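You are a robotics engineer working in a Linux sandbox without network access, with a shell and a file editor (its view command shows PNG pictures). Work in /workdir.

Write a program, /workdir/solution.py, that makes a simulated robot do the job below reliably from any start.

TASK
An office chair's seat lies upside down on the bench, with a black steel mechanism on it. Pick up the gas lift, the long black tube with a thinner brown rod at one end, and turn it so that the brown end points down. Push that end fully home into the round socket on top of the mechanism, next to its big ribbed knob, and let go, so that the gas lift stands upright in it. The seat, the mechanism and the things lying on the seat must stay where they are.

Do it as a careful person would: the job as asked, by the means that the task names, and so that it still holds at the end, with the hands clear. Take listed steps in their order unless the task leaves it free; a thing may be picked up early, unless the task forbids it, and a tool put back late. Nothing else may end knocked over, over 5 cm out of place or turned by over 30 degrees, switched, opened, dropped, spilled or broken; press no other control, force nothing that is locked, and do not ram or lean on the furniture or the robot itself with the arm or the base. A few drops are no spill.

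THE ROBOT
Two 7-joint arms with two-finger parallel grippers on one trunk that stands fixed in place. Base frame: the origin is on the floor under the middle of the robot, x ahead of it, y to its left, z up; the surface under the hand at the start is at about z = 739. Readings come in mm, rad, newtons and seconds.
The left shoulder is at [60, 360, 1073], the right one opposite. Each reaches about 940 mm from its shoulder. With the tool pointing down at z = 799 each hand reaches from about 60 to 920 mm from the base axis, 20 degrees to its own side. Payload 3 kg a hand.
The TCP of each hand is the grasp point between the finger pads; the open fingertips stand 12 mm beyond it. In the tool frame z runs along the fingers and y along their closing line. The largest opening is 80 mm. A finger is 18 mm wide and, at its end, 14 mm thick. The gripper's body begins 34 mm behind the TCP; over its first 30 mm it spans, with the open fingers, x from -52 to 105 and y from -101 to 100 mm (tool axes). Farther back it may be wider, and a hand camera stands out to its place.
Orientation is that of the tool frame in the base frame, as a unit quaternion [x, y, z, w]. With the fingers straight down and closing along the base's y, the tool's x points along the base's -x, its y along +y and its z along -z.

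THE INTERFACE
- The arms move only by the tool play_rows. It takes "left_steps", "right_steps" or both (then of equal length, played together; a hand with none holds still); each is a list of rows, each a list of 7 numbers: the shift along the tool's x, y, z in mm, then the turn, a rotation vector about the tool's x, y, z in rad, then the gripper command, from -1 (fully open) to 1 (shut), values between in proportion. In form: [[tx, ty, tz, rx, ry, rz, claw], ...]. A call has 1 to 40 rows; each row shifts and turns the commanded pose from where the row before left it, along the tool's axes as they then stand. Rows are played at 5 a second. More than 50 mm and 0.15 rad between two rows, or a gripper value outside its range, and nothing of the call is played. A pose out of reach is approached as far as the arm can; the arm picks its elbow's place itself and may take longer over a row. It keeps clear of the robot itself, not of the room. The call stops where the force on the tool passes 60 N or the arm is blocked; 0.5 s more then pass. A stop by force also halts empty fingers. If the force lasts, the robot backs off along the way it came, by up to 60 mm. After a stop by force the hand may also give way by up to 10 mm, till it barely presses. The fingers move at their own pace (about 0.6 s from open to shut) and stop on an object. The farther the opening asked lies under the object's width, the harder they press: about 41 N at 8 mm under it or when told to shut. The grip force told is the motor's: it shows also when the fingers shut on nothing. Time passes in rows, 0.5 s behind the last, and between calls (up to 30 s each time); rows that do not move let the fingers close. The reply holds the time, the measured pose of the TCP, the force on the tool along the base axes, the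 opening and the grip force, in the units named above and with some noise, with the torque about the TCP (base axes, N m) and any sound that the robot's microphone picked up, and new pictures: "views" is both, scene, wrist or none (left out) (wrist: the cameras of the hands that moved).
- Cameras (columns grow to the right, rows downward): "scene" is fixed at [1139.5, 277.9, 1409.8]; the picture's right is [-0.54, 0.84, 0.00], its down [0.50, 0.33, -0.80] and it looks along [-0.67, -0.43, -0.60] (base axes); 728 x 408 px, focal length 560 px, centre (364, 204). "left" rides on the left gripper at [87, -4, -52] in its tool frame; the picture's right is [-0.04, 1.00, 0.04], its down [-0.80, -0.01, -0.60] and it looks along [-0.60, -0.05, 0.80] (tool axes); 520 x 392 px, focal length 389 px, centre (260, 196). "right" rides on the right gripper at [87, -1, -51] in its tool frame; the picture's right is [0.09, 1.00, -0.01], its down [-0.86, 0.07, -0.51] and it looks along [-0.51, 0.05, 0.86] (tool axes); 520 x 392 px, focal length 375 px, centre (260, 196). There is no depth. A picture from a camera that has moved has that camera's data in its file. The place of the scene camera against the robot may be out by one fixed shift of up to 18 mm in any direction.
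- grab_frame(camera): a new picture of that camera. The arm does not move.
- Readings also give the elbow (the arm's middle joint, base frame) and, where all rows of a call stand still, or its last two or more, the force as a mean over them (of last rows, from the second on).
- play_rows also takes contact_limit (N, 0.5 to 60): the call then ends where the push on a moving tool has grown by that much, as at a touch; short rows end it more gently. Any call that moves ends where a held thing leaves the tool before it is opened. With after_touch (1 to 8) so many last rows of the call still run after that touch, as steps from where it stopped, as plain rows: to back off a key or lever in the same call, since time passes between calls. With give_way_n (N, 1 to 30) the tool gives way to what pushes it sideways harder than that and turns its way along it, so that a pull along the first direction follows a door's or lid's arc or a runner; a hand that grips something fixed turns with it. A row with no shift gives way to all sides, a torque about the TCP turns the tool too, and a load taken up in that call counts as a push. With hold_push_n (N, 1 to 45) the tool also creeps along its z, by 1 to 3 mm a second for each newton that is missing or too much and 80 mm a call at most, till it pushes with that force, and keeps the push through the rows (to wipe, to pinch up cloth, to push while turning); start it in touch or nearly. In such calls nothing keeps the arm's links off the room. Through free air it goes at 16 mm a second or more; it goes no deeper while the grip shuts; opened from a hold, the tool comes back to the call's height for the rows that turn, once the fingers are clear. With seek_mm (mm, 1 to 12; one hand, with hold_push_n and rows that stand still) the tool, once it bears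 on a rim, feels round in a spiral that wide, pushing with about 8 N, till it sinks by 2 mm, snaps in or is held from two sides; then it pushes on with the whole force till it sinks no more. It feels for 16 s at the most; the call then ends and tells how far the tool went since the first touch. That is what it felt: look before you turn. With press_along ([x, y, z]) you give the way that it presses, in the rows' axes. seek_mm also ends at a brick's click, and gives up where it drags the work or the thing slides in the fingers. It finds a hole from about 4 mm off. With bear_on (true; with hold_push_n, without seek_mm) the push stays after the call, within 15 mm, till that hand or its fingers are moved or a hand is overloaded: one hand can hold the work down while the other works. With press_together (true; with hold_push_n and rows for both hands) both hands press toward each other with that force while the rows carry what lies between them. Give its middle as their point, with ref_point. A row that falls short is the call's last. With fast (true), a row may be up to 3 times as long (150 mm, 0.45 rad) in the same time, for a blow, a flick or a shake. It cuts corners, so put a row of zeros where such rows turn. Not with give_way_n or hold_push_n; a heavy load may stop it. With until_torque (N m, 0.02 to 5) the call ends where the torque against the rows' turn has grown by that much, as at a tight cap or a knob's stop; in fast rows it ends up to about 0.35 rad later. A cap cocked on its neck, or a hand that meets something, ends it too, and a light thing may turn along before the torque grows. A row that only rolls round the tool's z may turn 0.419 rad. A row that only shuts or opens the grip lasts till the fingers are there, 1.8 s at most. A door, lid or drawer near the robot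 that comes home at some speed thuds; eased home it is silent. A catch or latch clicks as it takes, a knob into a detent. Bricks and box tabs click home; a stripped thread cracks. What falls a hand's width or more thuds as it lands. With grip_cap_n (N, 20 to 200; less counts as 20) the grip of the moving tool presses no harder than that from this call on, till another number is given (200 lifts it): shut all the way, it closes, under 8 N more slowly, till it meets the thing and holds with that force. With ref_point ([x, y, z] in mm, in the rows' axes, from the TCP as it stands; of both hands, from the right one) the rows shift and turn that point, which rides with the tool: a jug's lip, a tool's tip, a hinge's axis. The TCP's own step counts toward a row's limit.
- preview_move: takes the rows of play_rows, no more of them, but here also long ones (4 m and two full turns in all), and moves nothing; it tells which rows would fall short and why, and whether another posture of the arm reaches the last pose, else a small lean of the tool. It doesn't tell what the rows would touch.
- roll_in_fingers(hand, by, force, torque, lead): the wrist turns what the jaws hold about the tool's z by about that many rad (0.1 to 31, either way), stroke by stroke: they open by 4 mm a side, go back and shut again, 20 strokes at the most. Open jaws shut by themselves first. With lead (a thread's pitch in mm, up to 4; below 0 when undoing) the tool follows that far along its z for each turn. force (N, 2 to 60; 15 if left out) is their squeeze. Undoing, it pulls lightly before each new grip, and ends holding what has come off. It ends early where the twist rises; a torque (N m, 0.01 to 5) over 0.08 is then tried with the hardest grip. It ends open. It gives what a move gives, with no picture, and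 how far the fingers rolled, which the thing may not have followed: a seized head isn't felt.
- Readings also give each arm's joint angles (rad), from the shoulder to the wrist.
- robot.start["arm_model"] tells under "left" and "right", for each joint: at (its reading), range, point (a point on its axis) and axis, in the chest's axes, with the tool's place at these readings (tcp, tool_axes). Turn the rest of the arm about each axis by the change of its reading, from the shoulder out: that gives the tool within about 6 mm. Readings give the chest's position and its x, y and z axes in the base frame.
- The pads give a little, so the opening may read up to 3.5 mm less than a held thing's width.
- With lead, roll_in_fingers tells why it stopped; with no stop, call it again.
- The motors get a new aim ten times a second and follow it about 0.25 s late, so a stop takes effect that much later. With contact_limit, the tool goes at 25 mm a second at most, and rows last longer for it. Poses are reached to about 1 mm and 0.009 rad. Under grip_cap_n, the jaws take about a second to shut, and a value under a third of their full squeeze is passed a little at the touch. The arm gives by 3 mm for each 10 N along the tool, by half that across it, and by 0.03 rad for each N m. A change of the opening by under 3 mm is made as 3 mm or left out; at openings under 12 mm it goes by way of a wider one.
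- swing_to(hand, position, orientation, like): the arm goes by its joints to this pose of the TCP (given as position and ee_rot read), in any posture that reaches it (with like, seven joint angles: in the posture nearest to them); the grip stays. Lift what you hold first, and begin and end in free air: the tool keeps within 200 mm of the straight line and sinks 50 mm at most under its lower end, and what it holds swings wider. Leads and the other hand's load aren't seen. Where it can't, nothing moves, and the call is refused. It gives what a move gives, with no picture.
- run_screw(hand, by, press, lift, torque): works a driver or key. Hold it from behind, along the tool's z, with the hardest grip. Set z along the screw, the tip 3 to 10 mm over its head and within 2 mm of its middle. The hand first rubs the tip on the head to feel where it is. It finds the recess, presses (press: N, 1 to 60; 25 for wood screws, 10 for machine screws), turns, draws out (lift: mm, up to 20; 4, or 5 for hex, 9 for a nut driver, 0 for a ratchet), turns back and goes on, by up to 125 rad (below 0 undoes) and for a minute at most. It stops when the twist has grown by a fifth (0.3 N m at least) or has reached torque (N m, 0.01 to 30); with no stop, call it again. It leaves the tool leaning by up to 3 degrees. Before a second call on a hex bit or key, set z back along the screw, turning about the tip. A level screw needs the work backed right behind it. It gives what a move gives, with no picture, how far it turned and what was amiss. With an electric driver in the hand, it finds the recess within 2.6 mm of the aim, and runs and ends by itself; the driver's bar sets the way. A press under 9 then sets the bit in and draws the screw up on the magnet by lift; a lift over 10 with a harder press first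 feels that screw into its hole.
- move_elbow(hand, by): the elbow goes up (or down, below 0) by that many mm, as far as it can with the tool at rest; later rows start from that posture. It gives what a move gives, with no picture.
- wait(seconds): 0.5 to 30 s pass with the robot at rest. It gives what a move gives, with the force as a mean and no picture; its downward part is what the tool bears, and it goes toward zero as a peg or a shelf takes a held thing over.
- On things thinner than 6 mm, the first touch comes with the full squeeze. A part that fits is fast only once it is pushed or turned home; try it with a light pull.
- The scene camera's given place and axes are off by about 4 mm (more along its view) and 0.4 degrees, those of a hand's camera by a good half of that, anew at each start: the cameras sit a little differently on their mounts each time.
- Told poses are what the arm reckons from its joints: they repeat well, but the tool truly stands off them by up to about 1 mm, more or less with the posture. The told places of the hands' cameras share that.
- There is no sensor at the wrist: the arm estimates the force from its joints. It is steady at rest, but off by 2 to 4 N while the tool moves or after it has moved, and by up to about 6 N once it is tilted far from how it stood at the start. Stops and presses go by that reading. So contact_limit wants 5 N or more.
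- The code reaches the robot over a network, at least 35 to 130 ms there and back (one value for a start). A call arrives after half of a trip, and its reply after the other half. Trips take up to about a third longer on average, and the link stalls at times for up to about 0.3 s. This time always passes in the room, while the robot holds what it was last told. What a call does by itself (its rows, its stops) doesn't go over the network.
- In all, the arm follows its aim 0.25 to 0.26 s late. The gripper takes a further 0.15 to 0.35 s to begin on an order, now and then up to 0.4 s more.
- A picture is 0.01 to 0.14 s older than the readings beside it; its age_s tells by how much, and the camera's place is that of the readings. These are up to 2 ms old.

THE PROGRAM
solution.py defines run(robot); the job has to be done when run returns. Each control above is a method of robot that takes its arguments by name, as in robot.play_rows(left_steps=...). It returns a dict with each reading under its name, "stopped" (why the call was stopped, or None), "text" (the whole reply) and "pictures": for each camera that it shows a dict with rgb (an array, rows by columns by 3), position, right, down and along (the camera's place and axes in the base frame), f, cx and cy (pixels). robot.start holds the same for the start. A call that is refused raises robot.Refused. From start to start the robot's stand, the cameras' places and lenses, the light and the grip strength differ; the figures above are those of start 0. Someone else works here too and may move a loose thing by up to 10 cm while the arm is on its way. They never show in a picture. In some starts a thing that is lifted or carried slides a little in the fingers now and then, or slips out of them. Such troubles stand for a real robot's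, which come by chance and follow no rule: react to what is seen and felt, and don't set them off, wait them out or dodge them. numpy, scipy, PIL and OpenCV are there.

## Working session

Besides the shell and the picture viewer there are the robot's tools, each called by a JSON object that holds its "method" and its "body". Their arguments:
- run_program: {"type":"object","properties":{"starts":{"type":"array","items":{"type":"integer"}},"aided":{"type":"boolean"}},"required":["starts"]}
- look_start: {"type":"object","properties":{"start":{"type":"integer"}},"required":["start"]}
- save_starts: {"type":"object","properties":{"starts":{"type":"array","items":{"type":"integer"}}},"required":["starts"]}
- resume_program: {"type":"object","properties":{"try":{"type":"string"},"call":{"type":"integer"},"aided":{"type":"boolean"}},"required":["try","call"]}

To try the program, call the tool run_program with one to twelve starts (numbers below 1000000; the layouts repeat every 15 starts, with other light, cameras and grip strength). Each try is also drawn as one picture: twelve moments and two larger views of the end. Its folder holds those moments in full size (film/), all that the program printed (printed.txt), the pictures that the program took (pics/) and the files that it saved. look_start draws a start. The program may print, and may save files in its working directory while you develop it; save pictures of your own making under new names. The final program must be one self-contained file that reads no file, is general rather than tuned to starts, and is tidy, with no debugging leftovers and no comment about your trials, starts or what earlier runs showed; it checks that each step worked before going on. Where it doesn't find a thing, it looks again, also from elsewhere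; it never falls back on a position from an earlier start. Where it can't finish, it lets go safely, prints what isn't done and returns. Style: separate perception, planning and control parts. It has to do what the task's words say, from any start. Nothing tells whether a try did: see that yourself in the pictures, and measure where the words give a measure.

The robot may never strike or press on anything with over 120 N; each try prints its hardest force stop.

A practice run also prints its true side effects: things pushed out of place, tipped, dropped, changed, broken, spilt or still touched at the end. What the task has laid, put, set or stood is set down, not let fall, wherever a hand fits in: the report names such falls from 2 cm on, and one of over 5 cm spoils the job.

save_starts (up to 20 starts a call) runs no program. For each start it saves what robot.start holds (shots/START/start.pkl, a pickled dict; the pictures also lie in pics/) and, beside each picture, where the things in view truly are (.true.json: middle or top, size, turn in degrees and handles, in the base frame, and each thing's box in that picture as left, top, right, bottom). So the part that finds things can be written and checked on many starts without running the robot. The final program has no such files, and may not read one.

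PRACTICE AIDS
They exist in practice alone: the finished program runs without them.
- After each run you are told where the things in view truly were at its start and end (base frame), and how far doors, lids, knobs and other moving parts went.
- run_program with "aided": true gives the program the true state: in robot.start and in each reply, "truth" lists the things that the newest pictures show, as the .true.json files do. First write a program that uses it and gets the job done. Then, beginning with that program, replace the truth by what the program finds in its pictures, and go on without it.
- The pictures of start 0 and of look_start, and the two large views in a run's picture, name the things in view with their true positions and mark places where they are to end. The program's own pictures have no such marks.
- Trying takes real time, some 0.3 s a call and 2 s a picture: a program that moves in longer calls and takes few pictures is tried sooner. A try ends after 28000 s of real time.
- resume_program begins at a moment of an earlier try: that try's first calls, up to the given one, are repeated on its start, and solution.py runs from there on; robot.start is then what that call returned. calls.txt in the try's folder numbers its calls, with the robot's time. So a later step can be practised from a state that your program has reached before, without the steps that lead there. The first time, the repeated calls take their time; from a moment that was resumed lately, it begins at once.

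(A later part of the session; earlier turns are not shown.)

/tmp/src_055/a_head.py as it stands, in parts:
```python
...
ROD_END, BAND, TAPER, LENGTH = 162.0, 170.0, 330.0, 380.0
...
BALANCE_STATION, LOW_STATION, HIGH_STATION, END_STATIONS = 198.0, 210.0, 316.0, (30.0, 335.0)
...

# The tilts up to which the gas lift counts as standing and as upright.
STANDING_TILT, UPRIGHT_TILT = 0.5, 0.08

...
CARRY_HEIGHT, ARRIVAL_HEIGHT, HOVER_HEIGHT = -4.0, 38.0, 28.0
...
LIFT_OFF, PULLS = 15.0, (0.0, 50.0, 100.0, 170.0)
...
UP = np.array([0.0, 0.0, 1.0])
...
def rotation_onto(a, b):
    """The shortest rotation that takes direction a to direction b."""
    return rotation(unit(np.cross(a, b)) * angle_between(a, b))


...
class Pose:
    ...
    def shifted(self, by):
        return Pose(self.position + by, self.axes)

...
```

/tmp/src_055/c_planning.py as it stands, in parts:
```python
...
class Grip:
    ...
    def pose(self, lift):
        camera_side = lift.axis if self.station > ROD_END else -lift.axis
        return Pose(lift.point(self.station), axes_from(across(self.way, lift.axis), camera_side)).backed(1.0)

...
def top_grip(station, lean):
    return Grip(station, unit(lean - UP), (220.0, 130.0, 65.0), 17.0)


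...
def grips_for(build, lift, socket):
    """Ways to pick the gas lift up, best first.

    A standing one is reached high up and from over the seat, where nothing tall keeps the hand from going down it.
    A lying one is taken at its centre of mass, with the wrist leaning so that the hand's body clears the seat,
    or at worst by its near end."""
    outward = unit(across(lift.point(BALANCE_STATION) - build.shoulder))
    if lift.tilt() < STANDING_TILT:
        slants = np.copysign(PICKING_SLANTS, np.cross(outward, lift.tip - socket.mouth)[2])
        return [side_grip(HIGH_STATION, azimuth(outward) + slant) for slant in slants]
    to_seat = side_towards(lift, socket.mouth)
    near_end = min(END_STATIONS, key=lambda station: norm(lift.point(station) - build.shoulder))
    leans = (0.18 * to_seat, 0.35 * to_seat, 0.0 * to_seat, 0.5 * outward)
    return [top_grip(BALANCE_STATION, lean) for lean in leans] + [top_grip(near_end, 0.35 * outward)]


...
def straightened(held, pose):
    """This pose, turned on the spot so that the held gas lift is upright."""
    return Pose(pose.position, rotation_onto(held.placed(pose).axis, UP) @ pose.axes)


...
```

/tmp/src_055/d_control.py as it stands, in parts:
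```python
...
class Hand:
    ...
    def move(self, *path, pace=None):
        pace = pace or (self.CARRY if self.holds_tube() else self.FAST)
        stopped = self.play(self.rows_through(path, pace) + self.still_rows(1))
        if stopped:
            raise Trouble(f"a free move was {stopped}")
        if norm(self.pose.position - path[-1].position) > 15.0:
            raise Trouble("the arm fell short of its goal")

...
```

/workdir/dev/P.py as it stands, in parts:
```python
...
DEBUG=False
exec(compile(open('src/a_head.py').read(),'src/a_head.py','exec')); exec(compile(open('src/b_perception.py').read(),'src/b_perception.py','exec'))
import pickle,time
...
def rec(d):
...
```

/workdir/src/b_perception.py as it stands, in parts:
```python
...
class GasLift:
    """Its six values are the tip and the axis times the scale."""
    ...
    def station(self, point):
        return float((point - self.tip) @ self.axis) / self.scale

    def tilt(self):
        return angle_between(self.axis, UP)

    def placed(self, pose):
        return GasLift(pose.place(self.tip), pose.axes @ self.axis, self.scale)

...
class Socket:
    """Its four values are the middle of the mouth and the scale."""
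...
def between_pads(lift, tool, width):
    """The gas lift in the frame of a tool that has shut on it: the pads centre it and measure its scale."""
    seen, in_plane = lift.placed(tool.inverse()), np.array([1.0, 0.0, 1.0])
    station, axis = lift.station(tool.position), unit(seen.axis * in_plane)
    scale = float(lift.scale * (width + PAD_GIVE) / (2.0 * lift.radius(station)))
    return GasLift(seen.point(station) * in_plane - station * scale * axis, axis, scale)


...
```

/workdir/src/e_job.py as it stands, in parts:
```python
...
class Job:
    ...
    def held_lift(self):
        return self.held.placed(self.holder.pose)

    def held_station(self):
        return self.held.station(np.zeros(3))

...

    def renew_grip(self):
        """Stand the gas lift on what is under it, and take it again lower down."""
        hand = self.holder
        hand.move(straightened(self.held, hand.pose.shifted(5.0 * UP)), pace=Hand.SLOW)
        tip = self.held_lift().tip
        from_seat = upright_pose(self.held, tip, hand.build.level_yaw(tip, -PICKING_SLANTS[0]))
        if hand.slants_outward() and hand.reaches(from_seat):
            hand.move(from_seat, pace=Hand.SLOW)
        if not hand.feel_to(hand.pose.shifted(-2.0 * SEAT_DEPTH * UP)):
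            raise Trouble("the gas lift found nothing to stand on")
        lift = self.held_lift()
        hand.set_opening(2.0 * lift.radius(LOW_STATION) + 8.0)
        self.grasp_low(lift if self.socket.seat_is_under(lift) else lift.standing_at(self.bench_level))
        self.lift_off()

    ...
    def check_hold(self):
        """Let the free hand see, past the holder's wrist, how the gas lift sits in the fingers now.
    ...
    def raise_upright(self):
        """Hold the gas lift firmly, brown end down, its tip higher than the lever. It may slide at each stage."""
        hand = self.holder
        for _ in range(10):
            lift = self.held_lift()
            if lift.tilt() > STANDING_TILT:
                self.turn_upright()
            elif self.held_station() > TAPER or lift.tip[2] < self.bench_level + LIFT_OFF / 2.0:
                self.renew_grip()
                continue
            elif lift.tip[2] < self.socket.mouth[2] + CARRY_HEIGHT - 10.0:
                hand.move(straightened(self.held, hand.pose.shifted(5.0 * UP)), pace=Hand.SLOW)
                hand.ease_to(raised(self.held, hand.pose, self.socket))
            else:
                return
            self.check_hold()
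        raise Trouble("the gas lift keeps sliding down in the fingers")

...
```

```bash
cd /workdir && python - <<'E'
def sub(f,a,b):
    s=open(f).read(); assert s.count(a)==1,(f,a,s.count(a)); open(f,'w').write(s.replace(a,b))
A='src/a_head.py'; C='src/c_planning.py'; J='src/e_job.py'
sub(A,'''# The tilts up to which the gas lift counts as standing and as upright.
STANDING_TILT, UPRIGHT_TILT = 0.5, 0.08''','''# The tilts up to which the gas lift counts as standing, as hanging straight in the fingers, and as upright.
STANDING_TILT, HANGING_TILT, UPRIGHT_TILT = 0.5, 0.14, 0.08''')
sub(C,'''    """This pose, turned on the spot so that the held gas lift is upright."""
    return Pose(pose.position, rotation_onto(held.placed(pose).axis, UP) @ pose.axes)
''','''    """This pose, turned so that the held gas lift is upright and its tip no lower than before."""
    turned = Pose(pose.position, rotation_onto(held.placed(pose).axis, UP) @ pose.axes)
    return turned.shifted((held.placed(pose).tip[2] - held.placed(turned).tip[2]) * UP)
''')
sub(C,'''[top_grip(near_end, 0.35 * outward)]''','''[top_grip(near_end, 0.35 * outward + leans[0])]''')
E
sed -n '/^25[0-9] /,/^272 /p' runs/056_start215/log.txt | cut -c1-150 | grep -v "check_hold\|look"; grep -n "preview" runs/056_start215/log.txt | sed -n 1,8p | cut -c1-200; cat dev/res139.py
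```

```text
    >> locate_held lift [ 827.96 -229.97  803.9 ] ax [-1.05  0.07 57.29] k 0.958
254 t 325.6 carry<bring_to_socket play_ r {'contact_limit': 8.0} [ 825.2  -20.6 1030. ] F [-0.7 -1.3 -8.7] w 44.9 q [-0.21  0.97  0.75  1.31  1.37  0.
    >> find_gas_lift lift [ 811.3  -145.18  733.58] ax [ 2.79 22.12 52.78] k 0.930
    >> locate_held lift [ 804.01 -145.05  728.81] ax [ 5.55 21.33 52.89] k 0.958
266 t 337.4 renew_grip<raise_upright play_ r  [ 828.9  -33.6 1036. ] F [ -3.8 -13.8  -1.4] w 44.6 q [-0.3   1.07  0.85  1.3   1.5   0.87  0.72]   
267 t 339.1 renew_grip<raise_upright play_ r {'contact_limit': 8.0} [ 831.7  -36.  1020.3] F [-2.5 -5.7 -3.3] w 44.6 q [-0.27  1.06  0.81  1.29  1.47 
268 t 340.5 renew_grip<raise_upright play_ r  [ 830.6  -30.4 1018.8] F [-0.4  1.6  0.6] w 55.4 q [-0.28  1.1   0.83  1.27  1.49  0.87  0.7 ]   
269 t 345.8 grasp_low<renew_grip play_ r {'contact_limit': 8.0} [830.  -30.2 899. ] F [-0.5  0.2  1.5] w 55.4 q [-0.21  1.33  0.77  1.13  1.44  0.95  
270 t 347.8 grasp<grasp_low play_ r  [830.  -30.2 899.1] F [-0.6  0.1  1.4] w 0.0 q [-0.21  1.33  0.77  1.13  1.44  0.95  0.62]   
!! TROUBLE the fingers did not get hold of the tube
271 t 349.4 clear_empty_hands wait r  [830.  -30.1 899.1] F [-0.6  0.2  1.4] w 0.0 q [-0.21  1.33  0.77  1.13  1.44  0.95  0.62]   
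273 t 350.3 clear_empty_hands play_ l  [ 429.8  359.8 1253.1] F [-0.1  1.4  0.3] w 79.9 q [-0.6  -0.65  0.41  2.15  0.24  1.6  -0.26]   
274 t 352.1 clear_empty_hands play_ r  [830.  -30.1 899.1] F [-0.5  0.2  1.5] w 63.4 q [-0.21  1.33  0.77  1.13  1.44  0.95  0.62]   
275 t 354.2 clear_empty_hands play_ r  [810.4 -86.  887.6] F [0.4 1.3 0.2] w 63.4 q [-0.35  1.27  0.76  1.31  1.44  1.01  0.56]   
276 t 355.9 clear_empty_hands play_ r  [ 757.1 -244.8  939.9] F [0.2 1.8 0.7] w 63.4 q [-0.7   0.99  0.74  1.68  1.4   1.18  0.58]   
278 t 360.1 clear_empty_hands play_ r  [ 431.2 -360.3 1254.9] F [-0.5  0.8 -1.1] w 63.4 q [-0.78 -0.7   0.52  2.14  0.33  1.63 -0.35]   
279 t 361.1 step_back<survey play_ r  [ 429.7 -360.2 1254.8] F [ 0.9  0.7 -1.3] w 63.4 q [-0.78 -0.7   0.52  2.14  0.33  1.63 -0.35]   
280 t 362.0 step_back<survey play_ l  [ 429.9  359.8 1253.2] F [0.6 0.8 1.7] w 79.9 q [-0.59 -0.65  0.41  2.15  0.24  1.6  -0.26]   
282 t 364.1 survey play_ r  [ 433.  -130.4 1241.1] F [-1.1  0.  -1.1] w 63.4 q [-0.68 -0.81  0.84  2.07  0.57  1.56 -0.04]   
285 t 366.0 survey play_ r  [ 486.6 -226.5 1321. ] F [-0.7 -0.5 -0.3] w 63.4 q [-0.75 -0.46  0.76  1.73  0.32  1.75 -0.47]   
288 t 367.6 survey play_ r  [ 416.3 -337.8 1253.5] F [ 1.4  0.3 -0.3] w 63.4 q [-0.6  -0.82  0.36  2.31  0.47  1.49 -0.99]   
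291 t 369.7 survey play_ l  [ 431.2  129.4 1239.1] F [ 0.7  0.9 -0.2] w 79.9 q [-0.46 -0.68  0.71  2.12  0.51  1.47  0.05]   
294 t 371.5 survey play_ l  [ 483.8  226.6 1318.7] F [-0.2  0.8  1.5] w 79.9 q [-0.47 -0.35  0.56  1.73  0.26  1.75 -0.39]   
297 t 373.4 survey play_ l  [ 413.3  337.5 1250.1] F [-0.1  0.8  0.4] w 79.9 q [-0.44 -0.74  0.25  2.29  0.41  1.51 -0.92]   
    >> find_gas_lift None
300 t 377.6 survey play_ r  [ 412.9 -122.6 1213.3] F [-2.9 -1.5  0.2] w 63.4 q [-0.78 -0.67  0.97  1.95  0.5   1.81 -0.1 ]   
303 t 379.7 survey play_ r  [ 448.7 -207.6 1303. ] F [-1.2  0.5  0. ] w 63.4 q [-0.65 -0.47  0.8   1.75  0.15  1.85 -0.9 ]   
306 t 381.5 survey play_ r  [ 384.5 -320.2 1235.3] F [ 0.2  0.4 -1.3] w 63.4 q [-0.51 -0.83  0.39  2.31  0.33  1.6  -1.24]   
309 t 383.4 survey play_ l  [ 409.8  122.7 1211.4] F [-0.4  2.1  0.5] w 79.9 q [-0.54 -0.52  0.82  2.    0.45  1.73  0.01]   
312 t 385.4 survey play_ l  [ 446.8  208.3 1301.5] F [0.6 1.3 0.4] w 79.9 q [-0.43 -0.33  0.67  1.71  0.1   1.91 -0.79]   
315 t 387.1 survey play_ l  [ 382.6  322.3 1232.9] F [0.1 1.5 0.7] w 79.9 q [-0.4  -0.74  0.31  2.28  0.27  1.65 -1.18]   
    >> find_gas_lift lift [ 744.69 -216.54  687.43] ax [55.03 15.96  0.43] k 0.960
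    >> find_socket sock [790.73  82.29 805.18] k 0.942
318 t 396.8 choose_grip<pick play_ l  [ 430.3  359.9 1253.5] F [ 0.3 -0.3 -1.1] w 79.9 q [-0.73 -0.68  0.49  2.14  0.3   1.62 -0.32]   
319   preview choose_grip<pick right hand would fall short: row 6, 7, 8, 9, 10 (row 6: the arm is stretched; short by 16.0 mm and 0.052 rad; no clear 
320   preview choose_grip<pick right hand would fall short: row 6, 7, 8, 9, 10 (row 6: the arm is stretched; short by 20.0 mm and 0.07 rad; no clear p
321   preview choose_grip<pick right hand would fall short: row 6, 7, 8, 9, 10 (row 6: the arm is stretched; short by 15.0 mm and 0.052 rad; no clear 
322   preview choose_grip<pick right hand would fall short: row 6, 7, 8, 9, 10 (row 6: the arm is stretched; short by 16.0 mm and 0.07 rad; no clear p
324 t 400.1 pick play_ r  [ 770.2 -205.7  968.8] F [-0.6 -0.3 -1.1] w 63.4 q [-0.28  0.78  0.71  1.37 -0.54  1.17  0.2 ]   
325 t 401.5 reach_round<draw_nearer play_ r  [ 770.  -205.6  968.7] F [-0.6 -0.6 -1.2] w 42.6 q [-0.28  0.78  0.71  1.37 -0.54  1.17  0.2 ]   
326 t 404.4 reach_round<draw_nearer play_ r {'contact_limit': 8.0} [ 769.8 -204.6  908.4] F [ 0.4 -1.1  0.3] w 42.6 q [-0.28  0.86  0.69  1.4  -0.6   
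    >> follow_gas_lift lift [ 746.72 -216.31  687.89] ax [55.03 15.98  0.47] k 0.960
328 t 408.7 reach_round<draw_nearer play_ r {'contact_limit': 8.0} [ 772.5 -206.   819.3] F [ 0.7 -0.9  1.1] w 42.6 q [-0.23  0.99  0.61  1.39 -0.65  
    >> follow_gas_lift lift [ 745.84 -217.23  687.2 ] ax [55.05 15.9   0.43] k 0.959
330 t 412.3 reach_round<draw_nearer play_ r {'contact_limit': 8.0} [ 772.3 -208.6  757.8] F [-1.2 -2.6  1.9] w 42.2 q [-0.21  1.1   0.57  1.34 -0.69  
331 t 413.4 reach_round<draw_nearer play_ r  [ 771.8 -207.5  817.5] F [-0.1 -0.2  0.2] w 42.6 q [-0.23  0.99  0.61  1.39 -0.64  0.96  0.26]   
!! TROUBLE something is in the hand's way to the gas lift
332 t 415.0 clear_empty_hands wait r  [ 771.8 -207.3  817.2] F [-0.1 -0.2  0.2] w 42.6 q [-0.23  0.99  0.61  1.39 -0.64  0.96  0.26]   
334 t 416.0 clear_empty_hands play_ l  [ 430.1  359.9 1253.1] F [ 2.1  0.4 -0.2] w 79.9 q [-0.72 -0.69  0.49  2.15  0.3   1.61 -0.32]   
336 t 419.4 clear_empty_hands play_ r  [ 431.1 -359.7 1253.6] F [ 0.   0.1 -0.3] w 42.6 q [-0.75 -0.69  0.5   2.14  0.31  1.62 -0.33]   
337 t 420.3 step_back<survey play_ r  [ 430.2 -359.6 1254.1] F [-0.4  0.1 -0.7] w 42.6 q [-0.74 -0.69  0.5   2.14  0.31  1.62 -0.33]   
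338 t 421.3 step_back<survey play_ l  [ 430.1  359.9 1253.1] F [ 0.6  0.5 -0.7] w 79.9 q [-0.72 -0.69  0.49  2.15  0.3   1.61 -0.32]   
340 t 423.2 survey play_ r  [ 433.1 -130.  1241.6] F [ 1.  -1.8 -0.7] w 42.6 q [-0.64 -0.78  0.82  2.07  0.54  1.54 -0.01]   
343 t 424.9 survey play_ r  [ 486.5 -227.7 1320.5] F [-0.9  0.5 -0.9] w 42.6 q [-0.69 -0.44  0.72  1.74  0.29  1.73 -0.46]   
346 t 426.6 survey play_ r  [ 415.9 -336.2 1254.1] F [ 0.5 -0.4  0.2] w 42.6 q [-0.55 -0.81  0.34  2.31  0.44  1.48 -0.96]   
349 t 428.6 survey play_ l  [ 430.8  128.6 1238.5] F [0.4 1.3 0.2] w 79.9 q [-0.58 -0.75  0.77  2.11  0.58  1.51 -0.01]   
352 t 430.3 survey play_ l  [ 484.3  226.8 1318.4] F [ 1.5  0.6 -0.3] w 79.9 q [-0.63 -0.39  0.67  1.72  0.32  1.77 -0.44]   
355 t 432.0 survey play_ l  [ 413.8  337.2 1250.7] F [ 2.7 -0.5 -1.3] w 79.9 q [-0.55 -0.77  0.32  2.28  0.46  1.54 -0.98]   
    >> find_gas_lift None
358 t 436.2 survey play_ r  [ 413.9 -123.5 1213.7] F [ 0.2 -1.8  0.7] w 42.6 q [-0.73 -0.63  0.96  1.95  0.47  1.79 -0.07]   
361 t 438.3 survey play_ r  [ 448.7 -206.2 1302.4] F [-0.5  1.2 -0.7] w 42.6 q [-0.61 -0.45  0.79  1.75  0.14  1.85 -0.88]   
364 t 439.9 survey play_ r  [ 384.7 -321.3 1235.8] F [-0.4 -0.3  0.5] w 42.6 q [-0.49 -0.83  0.38  2.31  0.31  1.59 -1.23]   
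367 t 441.8 survey play_ l  [ 409.6  123.1 1212.5] F [ 1.3  0.8 -0.6] w 79.9 q [-0.68 -0.6   0.9   1.98  0.52  1.79 -0.06]   
370 t 443.9 survey play_ l  [ 446.6  208.  1301. ] F [1.6 0.  0.6] w 79.9 q [-0.59 -0.38  0.77  1.71  0.15  1.92 -0.84]   
373 t 445.5 survey play_ l  [ 383.   323.  1232.5] F [0.5 0.6 1.4] w 79.9 q [-0.51 -0.76  0.37  2.27  0.31  1.67 -1.24]   
    >> find_gas_lift lift [ 744.39 -216.99  688.82] ax [54.92 16.36 -0.16] k 0.969
    >> find_socket sock [790.5   82.65 805.11] k 0.937
376 t 455.0 choose_grip<pick play_ l  [ 429.8  359.7 1253.4] F [ 0.  -0.4 -0.6] w 79.9 q [-0.85 -0.73  0.56  2.14  0.36  1.65 -0.39]   
377   preview choose_grip<pick right hand would fall short: row 6, 7, 8, 9, 10 (row 6: the arm is stretched; short by 21.0 mm and 0.07 rad; no clear p
378   preview choose_grip<pick right hand would fall short: row 6, 7, 8, 9, 10 (row 6: the arm is stretched; short by 25.0 mm and 0.105 rad; no clear 
379   preview choose_grip<pick right hand would fall short: row 6, 7, 8, 9, 10 (row 6: the arm is stretched; short by 21.0 mm and 0.07 rad; no clear p
380   preview choose_grip<pick right hand would fall short: row 6, 7, 8, 9, 10 (row 6: the arm is stretched; short by 21.0 mm and 0.07 rad; no clear p
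382 t 458.4 pick play_ r  [ 771.1 -204.   968. ] F [-0.5 -1.3  0.7] w 42.6 q [-0.26  0.79  0.69  1.35 -0.53  1.2   0.2 ]   
383 t 459.5 reach_round<draw_nearer play_ r  [ 770.9 -204.1  967.9] F [-0.3 -0.9  0.7] w 42.6 q [-0.26  0.79  0.69  1.35 -0.53  1.2   0.2 ]   
384 t 462.4 reach_round<draw_nearer play_ r {'contact_limit': 8.0} [ 771.4 -203.5  909.6] F [ 0.8 -0.5  2.3] w 42.6 q [-0.24  0.85  0.65  1.38 -0.56  
    >> follow_gas_lift lift [ 746.1  -216.79  688.95] ax [55.   16.07 -0.2 ] k 0.968
386 t 466.7 reach_round<draw_nearer play_ r {'contact_limit': 8.0} [ 773.4 -205.1  819.6] F [ 0.2 -0.6  1.5] w 42.6 q [-0.22  0.99  0.6   1.36 -0.64  
    >> follow_gas_lift lift [ 745.3  -217.43  688.61] ax [54.99 16.11 -0.18] k 0.968
388 t 469.9 reach_round<draw_nearer play_ r {'contact_limit': 8.0} [ 773.5 -208.6  758. ] F [-2.2 -1.2  7.2] w 42.2 q [-0.19  1.1   0.55  1.33 -0.66  
    >> follow_gas_lift lift [ 742.84 -218.35  687.12] ax [55.05 15.91 -0.19] k 0.967
390 t 472.8 reach_round<draw_nearer play_ r {'contact_limit': 8.0} [ 773.9 -213.   716.9] F [-1.1 -1.3  5.8] w 42.2 q [-0.17  1.18  0.52  1.28 -0.66  
!! TROUBLE the fingers met something on their way round the tube
391 t 474.3 clear_empty_hands wait r  [ 774.  -213.   716.9] F [-1.1 -1.3  5.8] w 42.2 q [-0.17  1.18  0.52  1.28 -0.66  0.85  0.23]   
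393 t 475.3 clear_empty_hands play_ l  [ 429.7  359.9 1253.3] F [0. 0. 0.] w 79.9 q [-0.85 -0.73  0.56  2.14  0.36  1.64 -0.39]   
394 t 476.4 clear_empty_hands play_ r  [ 774.  -213.   716.9] F [-0.8 -1.2  5.8] w 42.2 q [-0.17  1.18  0.52  1.28 -0.66  0.85  0.23]   
395 t 478.4 clear_empty_hands play_ r  [ 772.9 -212.   773.9] F [ 0.4  1.  -0.4] w 42.6 q [-0.19  1.06  0.54  1.35 -0.62  0.9   0.23]   
396 t 480.1 clear_empty_hands play_ r  [ 772.5 -210.   945.1] F [ 0.8 -0.9 -0.2] w 42.6 q [-0.26  0.8   0.66  1.37 -0.51  1.14  0.19]   
398 t 483.1 clear_empty_hands play_ r  [ 430.  -359.  1254.3] F [ 0.7 -0.2 -0.4] w 42.6 q [-0.68 -0.67  0.46  2.14  0.28  1.61 -0.3 ]   
399 t 484.0 step_back<survey play_ r  [ 430.4 -359.2 1254. ] F [ 0.7 -0.3 -0.6] w 42.6 q [-0.68 -0.67  0.46  2.14  0.28  1.62 -0.3 ]   
400 t 485.0 step_back<survey play_ l  [ 430.2  359.7 1253. ] F [ 0.9  1.3 -0.2] w 79.9 q [-0.85 -0.73  0.56  2.14  0.36  1.64 -0.39]   
402 t 486.9 survey play_ r  [ 434.4 -129.7 1241.3] F [-0.2 -1.2  0.1] w 42.6 q [-0.58 -0.74  0.8   2.08  0.5   1.5   0.03]   
405 t 488.8 survey play_ r  [ 486.6 -227.  1321.1] F [0.3 0.4 1. ] w 42.6 q [-0.62 -0.42  0.68  1.74  0.26  1.72 -0.43]   
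408 t 490.4 survey play_ r  [ 416.3 -337.6 1254.4] F [ 1.7 -0.6  1.6] w 42.6 q [-0.5  -0.8   0.3   2.31  0.41  1.46 -0.94]   
411 t 492.5 survey play_ l  [ 430.5  128.7 1239. ] F [0.7 1.3 0.1] w 79.9 q [-0.7  -0.84  0.82  2.09  0.68  1.59 -0.09]   
414 t 494.3 survey play_ l  [ 484.3  226.2 1319.6] F [-0.3  1.  -0.1] w 79.9 q [-0.78 -0.45  0.76  1.72  0.38  1.79 -0.5 ]   
417 t 496.0 survey play_ l  [ 414.   337.9 1250. ] F [ 2.1  0.7 -0.5] w 79.9 q [-0.66 -0.79  0.38  2.27  0.51  1.58 -1.03]   
    >> find_gas_lift None
420 t 500.4 survey play_ r  [ 413.4 -123.2 1213. ] F [-0.4 -1.1 -0.2] w 42.6 q [-0.67 -0.58  0.94  1.95  0.43  1.77 -0.02]   
423 t 502.6 survey play_ r  [ 449.  -206.5 1303. ] F [-0.8  1.3 -1.1] w 42.6 q [-0.55 -0.43  0.74  1.75  0.12  1.84 -0.84]   
426 t 504.4 survey play_ r  [ 384.6 -321.6 1236. ] F [ 0.5 -0.6 -0.4] w 42.6 q [-0.45 -0.81  0.35  2.31  0.29  1.59 -1.21]   
429 t 506.3 survey play_ l  [ 410.2  122.7 1213.1] F [ 0.   0.3 -1.4] w 79.9 q [-0.8  -0.69  0.95  1.96  0.59  1.85 -0.13]   
432 t 508.4 survey play_ l  [ 446.1  208.7 1300.7] F [ 0.1 -1.1  0.2] w 79.9 q [-0.71 -0.43  0.84  1.71  0.19  1.93 -0.9 ]   
435 t 510.0 survey play_ l  [ 382.7  322.6 1233.2] F [ 0.3 -1.   1.3] w 79.9 q [-0.59 -0.79  0.42  2.27  0.36  1.69 -1.28]   
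    >> find_gas_lift lift [ 744.34 -216.82  687.82] ax [54.91 16.33  1.22] k 0.963
    >> find_socket sock [790.16  84.13 804.97] k 0.950
438 t 519.8 choose_grip<pick play_ l  [ 430.6  359.3 1252.6] F [-0.2  0.5  0. ] w 79.9 q [-0.94 -0.77  0.61  2.14  0.41  1.67 -0.44]   
439   preview choose_grip<pick right hand would fall short: row 6, 7, 8, 9, 10 (row 6: the arm is stretched; short by 9.0 mm and 0.035 rad; no clear p
440   preview choose_grip<pick right hand would fall short: row 6, 7, 8, 9, 10 (row 6: the arm is stretched; short by 15.0 mm and 0.052 rad; no clear 
441   preview choose_grip<pick right hand would fall short: row 6, 7, 8, 9, 10 (row 6: the arm is stretched; short by 9.0 mm and 0.035 rad; no clear p
442   preview choose_grip<pick right hand would fall short: row 6, 7, 8, 9, 10 (row 6: the arm is stretched; short by 9.0 mm and 0.035 rad; no clear p
444 t 523.0 pick play_ r  [ 766.3 -206.3  968.2] F [-0.4  0.6 -0.3] w 42.6 q [-0.26  0.73  0.65  1.42 -0.49  1.13  0.18]   
445 t 524.1 reach_round<draw_nearer play_ r  [ 766.8 -206.3  968.2] F [-0.9 -0.2 -1. ] w 42.6 q [-0.26  0.73  0.65  1.41 -0.49  1.13  0.18]   
446 t 527.0 reach_round<draw_nearer play_ r {'contact_limit': 8.0} [ 766.1 -205.2  909.7] F [-1.  -2.   1.7] w 42.6 q [-0.24  0.8   0.61  1.45 -0.52  
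    >> follow_gas_lift lift [ 745.69 -216.65  687.56] ax [55.01 15.99  1.06] k 0.960
448 t 531.3 reach_round<draw_nearer play_ r {'contact_limit': 8.0} [ 769.9 -206.4  818.6] F [-0.7 -1.   0.8] w 42.6 q [-0.2   0.96  0.55  1.41 -0.6   
    >> follow_gas_lift lift [ 745.01 -217.25  686.7 ] ax [55.02 15.97  0.95] k 0.959
450 t 534.6 reach_round<draw_nearer play_ r {'contact_limit': 8.0} [ 771.9 -207.8  753.4] F [-0.3 -0.6  1.7] w 42.6 q [-0.16  1.08  0.5   1.35 -0.62  
    >> follow_gas_lift lift [ 742.99 -218.09  684.97] ax [55.04 15.92  0.92] k 0.958
452 t 536.0 reach_round<draw_nearer play_ r {'contact_limit': 8.0} [ 771.9 -209.2  744.7] F [ 2.3 -2.3 -0.5] w 42.6 q [-0.16  1.1   0.5   1.34 -0.61  
!! TROUBLE the fingers met something on their way round the tube
453 t 537.6 clear_empty_hands wait r  [ 771.8 -209.4  745. ] F [ 2.8 -3.8 -0.9] w 42.6 q [-0.16  1.1   0.49  1.34 -0.61  0.84  0.24]   
455 t 538.6 clear_empty_hands play_ l  [ 429.8  360.  1252.4] F [ 0.7 -0.4 -0.3] w 79.9 q [-0.94 -0.77  0.61  2.14  0.41  1.67 -0.43]   
456 t 539.7 clear_empty_hands play_ r  [ 771.8 -209.4  745. ] F [ 2.8 -3.8 -0.9] w 42.6 q [-0.16  1.1   0.49  1.34 -0.61  0.84  0.24]   
< truncated lines 124-167 >
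... w 42.6 q [-0.44 -0.66  0.73  2.09  0.41  1.47  0.11]   
529 t 616.8 survey play_ r  [ 486.7 -226.5 1321.3] F [-0.7 -1.   0.7] w 42.6 q [-0.44 -0.37  0.57  1.74  0.19  1.71 -0.37]   
532 t 618.5 survey play_ r  [ 415.7 -337.3 1253.5] F [-0.3  0.  -0.2] w 42.6 q [-0.37 -0.78  0.23  2.32  0.35  1.42 -0.87]   
535 t 620.5 survey play_ l  [ 431.6  128.9 1238.9] F [1.  1.6 1.3] w 79.9 q [-0.86 -0.96  0.85  2.07  0.78  1.69 -0.17]   
538 t 622.3 survey play_ l  [ 483.2  226.8 1318.2] F [ 1.1 -0.1 -1. ] w 79.9 q [-0.98 -0.55  0.85  1.71  0.49  1.84 -0.6 ]   
541 t 624.1 survey play_ l  [ 413.   336.8 1250.6] F [-0.1  0.9  0.5] w 79.9 q [-0.81 -0.83  0.46  2.26  0.59  1.64 -1.11]   
    >> find_gas_lift None
544 t 629.0 survey play_ r  [ 413.2 -123.8 1213.9] F [-1.2 -0.2 -0.6] w 42.6 q [-0.52 -0.49  0.85  1.96  0.35  1.73  0.05]   
547 t 631.0 survey play_ r  [ 448.7 -206.6 1302.9] F [-0.5 -0.4 -2.4] w 42.6 q [-0.39 -0.37  0.64  1.75  0.06  1.84 -0.78]   
550 t 632.7 survey play_ r  [ 385.5 -321.4 1234.3] F [ 0.4 -1.2  1.5] w 42.6 q [-0.34 -0.79  0.29  2.32  0.24  1.56 -1.15]   
553 t 634.7 survey play_ l  [ 410.7  123.3 1211.5] F [-0.4 -0.2 -2.2] w 79.9 q [-0.94 -0.83  0.98  1.96  0.69  1.93 -0.24]   
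556 t 636.8 survey play_ l  [ 446.2  208.7 1301.6] F [ 1.4 -0.6 -0.6] w 79.9 q [-0.89 -0.52  0.93  1.69  0.27  1.96 -0.98]   
559 t 638.6 survey play_ l  [ 382.2  321.8 1232.7] F [-0.2 -0.8 -1. ] w 79.9 q [-0.72 -0.84  0.49  2.26  0.41  1.72 -1.36]   
    >> find_gas_lift lift [ 744.4  -217.1   688.45] ax [54.91 16.36  0.84] k 0.964
    >> find_socket sock [790.34  84.23 804.99] k 0.945
562 t 650.4 choose_grip<pick play_ l  [ 430.8  360.5 1252.7] F [ 0.1 -0.5 -1.5] w 79.9 q [-1.09 -0.84  0.67  2.12  0.49  1.72 -0.52]   
563   preview choose_grip<pick right hand would fall short: row 6, 7, 8, 9, 10 (row 6: the arm is stretched; short by 12.0 mm and 0.035 rad; no clear 
564   preview choose_grip<pick right hand would fall short: row 6, 7, 8, 9, 10 (row 6: the arm is stretched; short by 17.0 mm and 0.07 rad; no clear p
565   preview choose_grip<pick right hand would fall short: row 6, 7, 8, 9, 10 (row 6: the arm is stretched; short by 11.0 mm and 0.035 rad; no clear 
566   preview choose_grip<pick right hand would fall short: row 6, 7, 8, 9, 10 (row 6: the arm is stretched; short by 12.0 mm and 0.035 rad; no clear 
568 t 653.7 pick play_ r  [ 767.  -204.3  967.9] F [-0.7 -0.5  0.6] w 42.6 q [-0.17  0.7   0.53  1.4  -0.39  1.12  0.13]   
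569 t 654.8 reach_round<draw_nearer play_ r  [ 767.  -204.1  968.2] F [-0.9 -0.5  0.6] w 42.6 q [-0.17  0.7   0.53  1.4  -0.39  1.12  0.13]   
570 t 657.7 reach_round<draw_nearer play_ r {'contact_limit': 8.0} [ 767.2 -205.6  910. ] F [ 0.  -0.6  1.9] w 42.6 q [-0.17  0.78  0.52  1.44 -0.45  
    >> follow_gas_lift lift [ 745.94 -217.08  688.29] ax [55.01 16.02  0.71] k 0.962
572 t 662.0 reach_round<draw_nearer play_ r {'contact_limit': 8.0} [ 771.4 -207.5  820.6] F [-0.1 -0.9  2.2] w 42.6 q [-0.13  0.92  0.45  1.41 -0.48  
    >> follow_gas_lift lift [ 745.3  -217.42  687.5 ] ax [55.03 15.94  0.6 ] k 0.960
574 t 665.5 reach_round<draw_nearer play_ r {'contact_limit': 8.0} [ 771.6 -208.2  754.1] F [ 0.6 -0.4  0.6] w 42.6 q [-0.11  1.05  0.42  1.36 -0.54  
    >> follow_gas_lift lift [ 742.96 -218.56  686.08] ax [55.01 16.02  0.6 ] k 0.960
576 t 667.0 reach_round<draw_nearer play_ r {'contact_limit': 8.0} [ 771.8 -208.8  744. ] F [ 0.1 -0.8  2.2] w 42.6 q [-0.11  1.08  0.42  1.34 -0.53  
!! TROUBLE the fingers met something on their way round the tube
577 t 668.6 clear_empty_hands wait r  [ 771.8 -209.   744.3] F [ 1.1 -2.3  2. ] w 42.6 q [-0.1   1.08  0.42  1.34 -0.53  0.83  0.2 ]   
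579 t 669.6 clear_empty_hands play_ l  [ 429.9  359.8 1252.6] F [ 0.3  0.9 -1.5] w 79.9 q [-1.09 -0.84  0.67  2.13  0.49  1.72 -0.52]   
580 t 670.7 clear_empty_hands play_ r  [ 771.8 -209.   744.3] F [ 1.1 -2.3  2. ] w 42.6 q [-0.1   1.08  0.42  1.34 -0.53  0.83  0.2 ]   
581 t 672.7 clear_empty_hands play_ r  [ 770.1 -207.2  804.2] F [-0.4 -1.9  0. ] w 42.6 q [-0.12  0.95  0.45  1.41 -0.49  0.88  0.19]   
582 t 674.2 clear_empty_hands play_ r  [ 768.  -204.   975.9] F [-0.9 -0.6  2.2] w 42.6 q [-0.17  0.71  0.55  1.38 -0.4   1.15  0.14]   
584 t 677.2 clear_empty_hands play_ r  [ 429.  -360.2 1252.3] F [ 1.  -0.9 -1.7] w 42.6 q [-0.49 -0.63  0.34  2.16  0.2   1.58 -0.21]   
585 t 678.1 step_back<survey play_ r  [ 429.3 -360.3 1252.4] F [ 0.9 -1.2 -1.8] w 42.6 q [-0.49 -0.63  0.34  2.16  0.2   1.58 -0.21]   
586 t 679.1 step_back<survey play_ l  [ 429.9  359.8 1252.6] F [ 0.5 -1.4 -1.8] w 79.9 q [-1.09 -0.84  0.67  2.13  0.49  1.72 -0.52]   
588 t 681.2 survey play_ r  [ 433.6 -129.9 1241.8] F [-0.5  0.   1.6] w 42.6 q [-0.4  -0.63  0.71  2.08  0.38  1.46  0.13]   
591 t 683.0 survey play_ r  [ 486.7 -226.8 1321.3] F [ 0.2 -0.1 -1. ] w 42.6 q [-0.4  -0.36  0.53  1.75  0.18  1.7  -0.35]   
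594 t 684.7 survey play_ r  [ 415.7 -338.2 1254.2] F [0.8 2.  0.6] w 42.6 q [-0.34 -0.77  0.21  2.32  0.32  1.42 -0.86]   
597 t 686.9 survey play_ l  [ 431.3  129.3 1238.8] F [ 0.3 -0.2 -0.4] w 79.9 q [-0.91 -1.01  0.85  2.07  0.83  1.72 -0.22]   
600 t 688.7 survey play_ l  [ 483.   226.9 1319.1] F [0.3 0.  0.5] w 79.9 q [-1.06 -0.59  0.88  1.7   0.53  1.87 -0.62]   
603 t 690.6 survey play_ l  [ 414.6  337.9 1250. ] F [-0.3  0.6  0. ] w 79.9 q [-0.87 -0.85  0.49  2.26  0.62  1.66 -1.15]   
    >> find_gas_lift lift [ 742.56 -216.32  691.55] ax [55.07 15.57 -2.84] k 0.971
    >> find_socket sock [790.15  84.86 805.47] k 0.950
606 t 696.5 choose_grip<pick play_ l  [ 430.1  359.4 1253.5] F [-0.8 -0.1  1.2] w 79.9 q [-1.13 -0.87  0.69  2.12  0.51  1.74 -0.55]   
607   preview choose_grip<pick right hand would fall short: row 7, 8, 9, 10, 11 (row 7: the arm is stretched; short by 57.0 mm and 0.244 rad; no clear
608   preview choose_grip<pick right hand would fall short: row 7, 8, 9, 10, 11 (row 7: the arm is stretched; short by 57.0 mm and 0.244 rad; no clear
609   preview choose_grip<pick right hand would fall short: row 7, 8, 9, 10, 11 (row 7: the arm is stretched; short by 61.0 mm and 0.262 rad; no clear
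610   preview choose_grip<pick right hand would fall short: row 7, 8, 9, 10, 11 (row 7: the arm is stretched; short by 62.0 mm and 0.262 rad; no clear
612 t 699.7 pick play_ r  [ 780.2 -200.8  970.9] F [ 0.  -0.5 -1.7] w 42.6 q [-0.09  0.79  0.48  1.21 -0.37  1.27  0.12]   
613 t 700.8 reach_round<draw_nearer play_ r  [ 780.  -200.8  971.3] F [ 0.7 -0.6 -0.9] w 42.6 q [-0.09  0.79  0.48  1.21 -0.37  1.27  0.12]   
614 t 703.7 reach_round<draw_nearer play_ r {'contact_limit': 8.0} [ 779.9 -200.5  910.9] F [0.  0.  0.6] w 42.6 q [-0.09  0.85  0.45  1.27 -0.39  1.1
    >> follow_gas_lift lift [ 746.06 -216.33  692.26] ax [54.95 16.02 -2.74] k 0.972
616 t 708.0 reach_round<draw_nearer play_ r {'contact_limit': 8.0} [ 779.  -203.1  822. ] F [-0.2 -0.7  0.8] w 42.6 q [-0.06  0.97  0.4   1.28 -0.42  
    >> follow_gas_lift lift [ 745.26 -217.01  692.19] ax [55.   15.86 -2.54] k 0.972
618 t 711.2 reach_round<draw_nearer play_ r {'contact_limit': 8.0} [ 776.4 -208.3  759.3] F [-1.4 -2.2  5.4] w 42.2 q [-0.07  1.08  0.4   1.27 -0.47  
    >> follow_gas_lift lift [ 742.43 -218.22  690.27] ax [55.03 15.78 -2.57] k 0.971
620 t 714.1 reach_round<draw_nearer play_ r {'contact_limit': 8.0} [ 774.8 -212.7  716.7] F [-1.7  0.3  5.8] w 42.2 q [-0.07  1.16  0.38  1.24 -0.47  
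!! TROUBLE the fingers met something on their way round the tube
621 t 715.7 clear_empty_hands wait r  [ 774.9 -212.7  716.9] F [-2.1 -0.2  6. ] w 42.2 q [-0.06  1.16  0.38  1.24 -0.47  0.86  0.14]   
623 t 716.7 clear_empty_hands play_ l  [ 429.8  359.8 1252.7] F [ 0.  -0.8 -0.3] w 79.9 q [-1.12 -0.87  0.69  2.12  0.51  1.74 -0.55]   
624 t 717.9 clear_empty_hands play_ r  [ 774.9 -212.7  717. ] F [-1.9 -0.2  6. ] w 42.2 q [-0.06  1.16  0.38  1.24 -0.47  0.86  0.14]   
625 t 720.0 clear_empty_hands play_ r  [ 776.5 -211.5  774.8] F [-1.1 -0.9 -0.2] w 42.6 q [-0.07  1.04  0.39  1.3  -0.44  0.93  0.14]   
626 t 721.5 clear_empty_hands play_ r  [ 782.3 -208.1  947.7] F [-0.3 -0.3  1.1] w 42.6 q [-0.09  0.8   0.44  1.26 -0.35  1.19  0.1 ]   
628 t 724.5 clear_empty_hands play_ r  [ 430.4 -359.3 1253.3] F [-0.3  0.  -0.7] w 42.6 q [-0.45 -0.61  0.31  2.15  0.17  1.58 -0.18]   
629 t 725.5 step_back<survey play_ r  [ 430.3 -359.4 1253. ] F [ 0.2  0.  -0.9] w 42.6 q [-0.45 -0.61  0.31  2.15  0.17  1.58 -0.18]   
630 t 726.4 step_back<survey play_ l  [ 429.5  359.5 1252.8] F [ 0.2 -0.1 -0.9] w 79.9 q [-1.12 -0.87  0.68  2.13  0.51  1.74 -0.55]   
632 t 728.6 survey play_ r  [ 432.9 -130.6 1242.6] F [ 1.5 -1.4  0.4] w 42.6 q [-0.34 -0.62  0.67  2.1   0.35  1.44  0.15]   
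635 t 730.2 survey play_ r  [ 487.6 -225.8 1321.4] F [-1.6  0.8 -0.8] w 42.6 q [-0.34 -0.35  0.5   1.74  0.16  1.7  -0.34]   
638 t 731.9 survey play_ r  [ 415.1 -338.3 1253.6] F [-0.5 -0.4  1.3] w 42.6 q [-0.29 -0.77  0.17  2.33  0.3   1.41 -0.83]   
641 t 733.9 survey play_ l  [ 430.7  129.2 1237.9] F [ 0.7  0.7 -1. ] w 79.9 q [-0.94 -1.04  0.86  2.07  0.85  1.75 -0.24]   
644 t 735.8 survey play_ l  [ 484.   227.2 1318.8] F [-0.3 -0.4  0.4] w 79.9 q [-1.09 -0.61  0.89  1.7   0.55  1.88 -0.64]   
647 t 737.4 survey play_ l  [ 413.5  336.9 1250.3] F [1.  1.  0.5] w 79.9 q [-0.91 -0.87  0.51  2.25  0.63  1.68 -1.16]   
    >> find_gas_lift None
650 t 742.0 survey play_ r  [ 414.1 -123.2 1215.1] F [-0.1 -1.4  1. ] w 42.6 q [-0.41 -0.43  0.78  1.96  0.31  1.71  0.11]   
653 t 744.1 survey play_ r  [ 449.  -206.3 1302.9] F [-1.7 -0.2  0.2] w 42.6 q [-0.29 -0.35  0.58  1.75  0.03  1.83 -0.76]   
656 t 745.8 survey play_ r  [ 384.7 -321.1 1234.9] F [-0.1 -0.2  0.3] w 42.6 q [-0.27 -0.77  0.24  2.32  0.2   1.55 -1.11]   
659 t 747.7 survey play_ l  [ 410.2  123.1 1212.5] F [ 1.3  0.2 -1.5] w 79.9 q [-1.02 -0.92  0.98  1.94  0.75  1.99 -0.3 ]   
662 t 749.7 survey play_ l  [ 446.5  208.1 1300.9] F [-0.3 -1.1 -0.4] w 79.9 q [-1.   -0.6   0.96  1.69  0.33  1.98 -1.06]   
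665 t 751.4 survey play_ l  [ 383.1  322.5 1231.7] F [ 2.6 -2.1  0.5] w 79.9 q [-0.8  -0.87  0.53  2.26  0.45  1.75 -1.41]   
    >> find_gas_lift lift [ 744.19 -216.66  688.26] ax [54.97 16.18  0.39] k 0.954
    >> find_socket sock [790.5   86.37 805.34] k 0.939
668 t 761.2 choose_grip<pick play_ l  [ 429.9  359.6 1252.9] F [-0.6  0.3 -0.4] w 79.9 q [-1.17 -0.9   0.7   2.12  0.54  1.76 -0.58]   
669   preview choose_grip<pick right hand would fall short: row 6, 7, 8, 9, 10 (row 6: the arm is stretched; short by 14.0 mm and 0.052 rad; no clear 
670   preview choose_grip<pick right hand would fall short: row 6, 7, 8, 9, 10 (row 6: the arm is stretched; short by 19.0 mm and 0.07 rad; no clear p
671   preview choose_grip<pick right hand would fall short: row 6, 7, 8, 9, 10 (row 6: the arm is stretched; short by 13.0 mm and 0.052 rad; no clear 
672   preview choose_grip<pick right hand would fall short: row 6, 7, 8, 9, 10 (row 6: the arm is stretched; short by 14.0 mm and 0.052 rad; no clear 
674 t 764.5 pick play_ r  [ 768.4 -204.2  967.4] F [-1.5  0.3 -0.6] w 42.6 q [-0.11  0.7   0.45  1.39 -0.34  1.12  0.11]   
675 t 765.7 reach_round<draw_nearer play_ r  [ 768.3 -204.3  967.5] F [-1.5  0.3 -0.8] w 42.6 q [-0.11  0.7   0.45  1.39 -0.34  1.12  0.11]   
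676 t 768.6 reach_round<draw_nearer play_ r {'contact_limit': 8.0} [ 768.2 -204.1  910.1] F [-0.2 -0.1  1.2] w 42.6 q [-0.1   0.76  0.42  1.43 -0.36  
    >> follow_gas_lift lift [ 746.2  -216.45  688.9 ] ax [55.02 16.    0.49] k 0.955
678 t 772.9 reach_round<draw_nearer play_ r {'contact_limit': 8.0} [ 771.  -206.2  819.6] F [-1.6  0.4  2.6] w 42.6 q [-0.08  0.91  0.39  1.41 -0.42  
    >> follow_gas_lift lift [ 744.93 -217.24  688.31] ax [55.02 15.99  0.47] k 0.954
680 t 776.1 reach_round<draw_nearer play_ r {'contact_limit': 8.0} [ 772.1 -207.6  754.7] F [-1.3  0.   0.5] w 42.6 q [-0.05  1.04  0.35  1.35 -0.44  
    >> follow_gas_lift lift [ 742.67 -218.59  686.77] ax [55.06 15.86  0.46] k 0.954
682 t 777.6 reach_round<draw_nearer play_ r {'contact_limit': 8.0} [ 772.8 -208.9  745.4] F [ 0.1 -1.5  0.8] w 42.6 q [-0.05  1.06  0.34  1.34 -0.44  
!! TROUBLE the fingers met something on their way round the tube
683 t 779.2 clear_empty_hands<give_up wait r  [ 772.  -209.3  745.8] F [ 1.7 -2.2  1.3] w 42.6 q [-0.05  1.05  0.34  1.34 -0.44  0.81  0.16]   
685 t 780.2 clear_empty_hands<give_up play_ l  [ 429.9  359.6 1252.6] F [0.2 0.  0.2] w 79.9 q [-1.17 -0.9   0.7   2.12  0.54  1.76 -0.58]   
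686 t 781.3 clear_empty_hands<give_up play_ r  [ 771.9 -209.3  745.8] F [ 1.7 -2.4  1.3] w 42.6 q [-0.05  1.05  0.34  1.34 -0.44  0.81  0.16]   
687 t 783.5 clear_empty_hands<give_up play_ r  [ 770.4 -207.8  805. ] F [-1.5 -1.5 -0.2] w 42.6 q [-0.07  0.93  0.36  1.41 -0.41  0.87  0.15]   
688 t 785.0 clear_empty_hands<give_up play_ r  [ 768.6 -204.5  977.3] F [ 0.  -0.6 -0.2] w 42.6 q [-0.09  0.68  0.42  1.38 -0.31  1.14  0.1 ]   
690 t 788.1 clear_empty_hands<give_up play_ r  [ 430.4 -359.3 1252.8] F [-0.4  0.2  0.2] w 42.6 q [-0.38 -0.6   0.27  2.16  0.14  1.57 -0.15]   
266:319   preview choose_grip<pick right hand would fall short: row 6, 7, 8, 9, 10 (row 6: the arm is stretched; short by 16.0 mm and 0.052 rad; no clear posture reaches the last pose from here)
267:320   preview choose_grip<pick right hand would fall short: row 6, 7, 8, 9, 10 (row 6: the arm is stretched; short by 20.0 mm and 0.07 rad; no clear posture reaches the last pose from here)
268:321   preview choose_grip<pick right hand would fall short: row 6, 7, 8, 9, 10 (row 6: the arm is stretched; short by 15.0 mm and 0.052 rad; no clear posture reaches the last pose from here)
269:322   preview choose_grip<pick right hand would fall short: row 6, 7, 8, 9, 10 (row 6: the arm is stretched; short by 16.0 mm and 0.07 rad; no clear posture reaches the last pose from here)
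314:377   preview choose_grip<pick right hand would fall short: row 6, 7, 8, 9, 10 (row 6: the arm is stretched; short by 21.0 mm and 0.07 rad; no clear posture reaches the last pose from here)
315:378   preview choose_grip<pick right hand would fall short: row 6, 7, 8, 9, 10 (row 6: the arm is stretched; short by 25.0 mm and 0.105 rad; no clear posture reaches the last pose from here)
316:379   preview choose_grip<pick right hand would fall short: row 6, 7, 8, 9, 10 (row 6: the arm is stretched; short by 21.0 mm and 0.07 rad; no clear posture reaches the last pose from here)
317:380   preview choose_grip<pick right hand would fall short: row 6, 7, 8, 9, 10 (row 6: the arm is stretched; short by 21.0 mm and 0.07 rad; no clear posture reaches the last pose from here)

_sv=Job.survey; _first=[1]
def _survey(self):
    if _first:
        _first.pop()
        self.hands[0].easy_posture=np.array([0.065,-0.187,0.059,2.288,0.012,1.042,0.115])
        self.hands[0].claw=1.0; self.hands[0].grip_opening=63.7
        raise Trouble("resumed")
    return _sv(self)
Job.survey=_survey
```

```bash
cd /workdir && cat > dev/k3.py <<'E'
import sys; sys.path.insert(0,'dev')
from P import *
R=rec('runs/'+sys.argv[1])
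for i,(n,a,r) in enumerate(R):
    if n=='locate_held': print(i,n,None if r is None else (r.tip,r.axis*57.3, round(r.station(a[1].position))))
E
python dev/k3.py 056_start215
```

```text
15 locate_held (array([ 815.52, -224.76,  709.59]), array([-0.16,  0.41, 57.3 ]), 201)
16 locate_held (array([ 816.06, -222.45,  799.71]), array([ 0.12, -0.25, 57.3 ]), 203)
17 locate_held (array([ 835.86, -224.74,  669.63]), array([-0.52, -0.02, 57.3 ]), 343)
18 locate_held (array([ 833.63, -224.28,  672.25]), array([-0.94, -0.18, 57.29]), 328)
19 locate_held (array([ 828.83, -227.23,  802.43]), array([-0.28,  0.  , 57.3 ]), 330)
20 locate_held (array([ 831.75, -228.99,  686.79]), array([-1.22,  0.54, 57.28]), 328)
21 locate_held (array([ 824.18, -227.28,  676.42]), array([-0.04, -0.15, 57.3 ]), 356)
22 locate_held (array([ 827.96, -229.97,  803.9 ]), array([-1.05,  0.07, 57.29]), 207)
23 locate_held None
```

```bash
cd /workdir && python - <<'E'
def sub(f,a,b):
    s=open(f).read(); assert s.count(a)==1,(f,a,s.count(a)); open(f,'w').write(s.replace(a,b))
A='src/a_head.py'; C='src/c_planning.py'; J='src/e_job.py'
sub(C,'''    """This pose, turned so that the held gas lift is upright and its tip no lower than before."""
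    turned = Pose(pose.position, rotation_onto(held.placed(pose).axis, UP) @ pose.axes)
    return turned.shifted((held.placed(pose).tip[2] - held.placed(turned).tip[2]) * UP)
''','''    """This pose, turned about the tip of the held gas lift until that is upright."""
    lift = held.placed(pose)
    axes = rotation_onto(lift.axis, UP) @ pose.axes
    return Pose(lift.tip - axes @ held.tip, axes)
''')
sub(J,'''        """Stand the gas lift on what is under it, and take it again lower down."""
        hand = self.holder
        hand.move(straightened(self.held, hand.pose.shifted(5.0 * UP)), pace=Hand.SLOW)
''','''        """Stand the gas lift on what is under it, and take it again lower down."""
        hand = self.holder
        self.straighten()
''')
sub(J,'''    def renew_grip(self):
''','''    def straighten(self):
        self.holder.move(straightened(self.held, self.holder.pose.shifted(5.0 * UP)), pace=Hand.SLOW)

    def needs_new_grip(self):
        """Any slide is made good while the bench is at hand; elsewhere only one that has left little to hold."""
        near_bench = self.held_lift().tip[2] < self.bench_level + 2.0 * LIFT_OFF
        return self.held_station() > (LOW_STATION + 20.0 if near_bench else TAPER)

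    def renew_grip(self):
''')
sub(J,'''            elif self.held_station() > TAPER or lift.tip[2] < self.bench_level + LIFT_OFF / 2.0:
                self.renew_grip()
                continue
            elif lift.tip[2] < self.socket.mouth[2] + CARRY_HEIGHT - 10.0:
                hand.move(straightened(self.held, hand.pose.shifted(5.0 * UP)), pace=Hand.SLOW)
''','''            elif lift.tilt() > HANGING_TILT:
                self.straighten()
            elif self.needs_new_grip():
                self.renew_grip()
                continue
            elif lift.tip[2] < self.socket.mouth[2] + CARRY_HEIGHT - 10.0:
                self.straighten()
''')
E
cat > dev/res215.py <<'E'

_co=Job.carry_on; _first=[1]
def _carry_on(self):
    if _first:
        _first.pop()
        h=self.holder
        h.easy_posture=np.array([0.065,-0.187,0.059,2.288,0.012,1.042,0.115]); self.watcher.easy_posture=np.array([0.251,-0.248,0.126,2.257,0.031,1.131,0.36])
        h.claw=1.0; h.grip_opening=63.7
        self.socket=Socket(np.array([791.33,86.74,805.97]),0.943); self.knob=np.array([712.,93,830]); self.bench_level=663.
        self.held=between_pads(GasLift(h.pose.position-198*UP,UP,0.958),h.pose,46.9)
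        self.origin=(h,None,None)
        self.check_hold()
    return _co(self)
Job.carry_on=_carry_on
E
./mk.sh dev/wrap.py dev/res215.py; grep -n "^ *25[3-6]\b" runs/056_start215/calls.txt | cut -c1-150
```

```text
1515 solution.py
253:253 312.5 s preview_move
254:254 325.6 s play_rows
255:255 325.6 s preview_move
256:256 327.6 s play_rows
```

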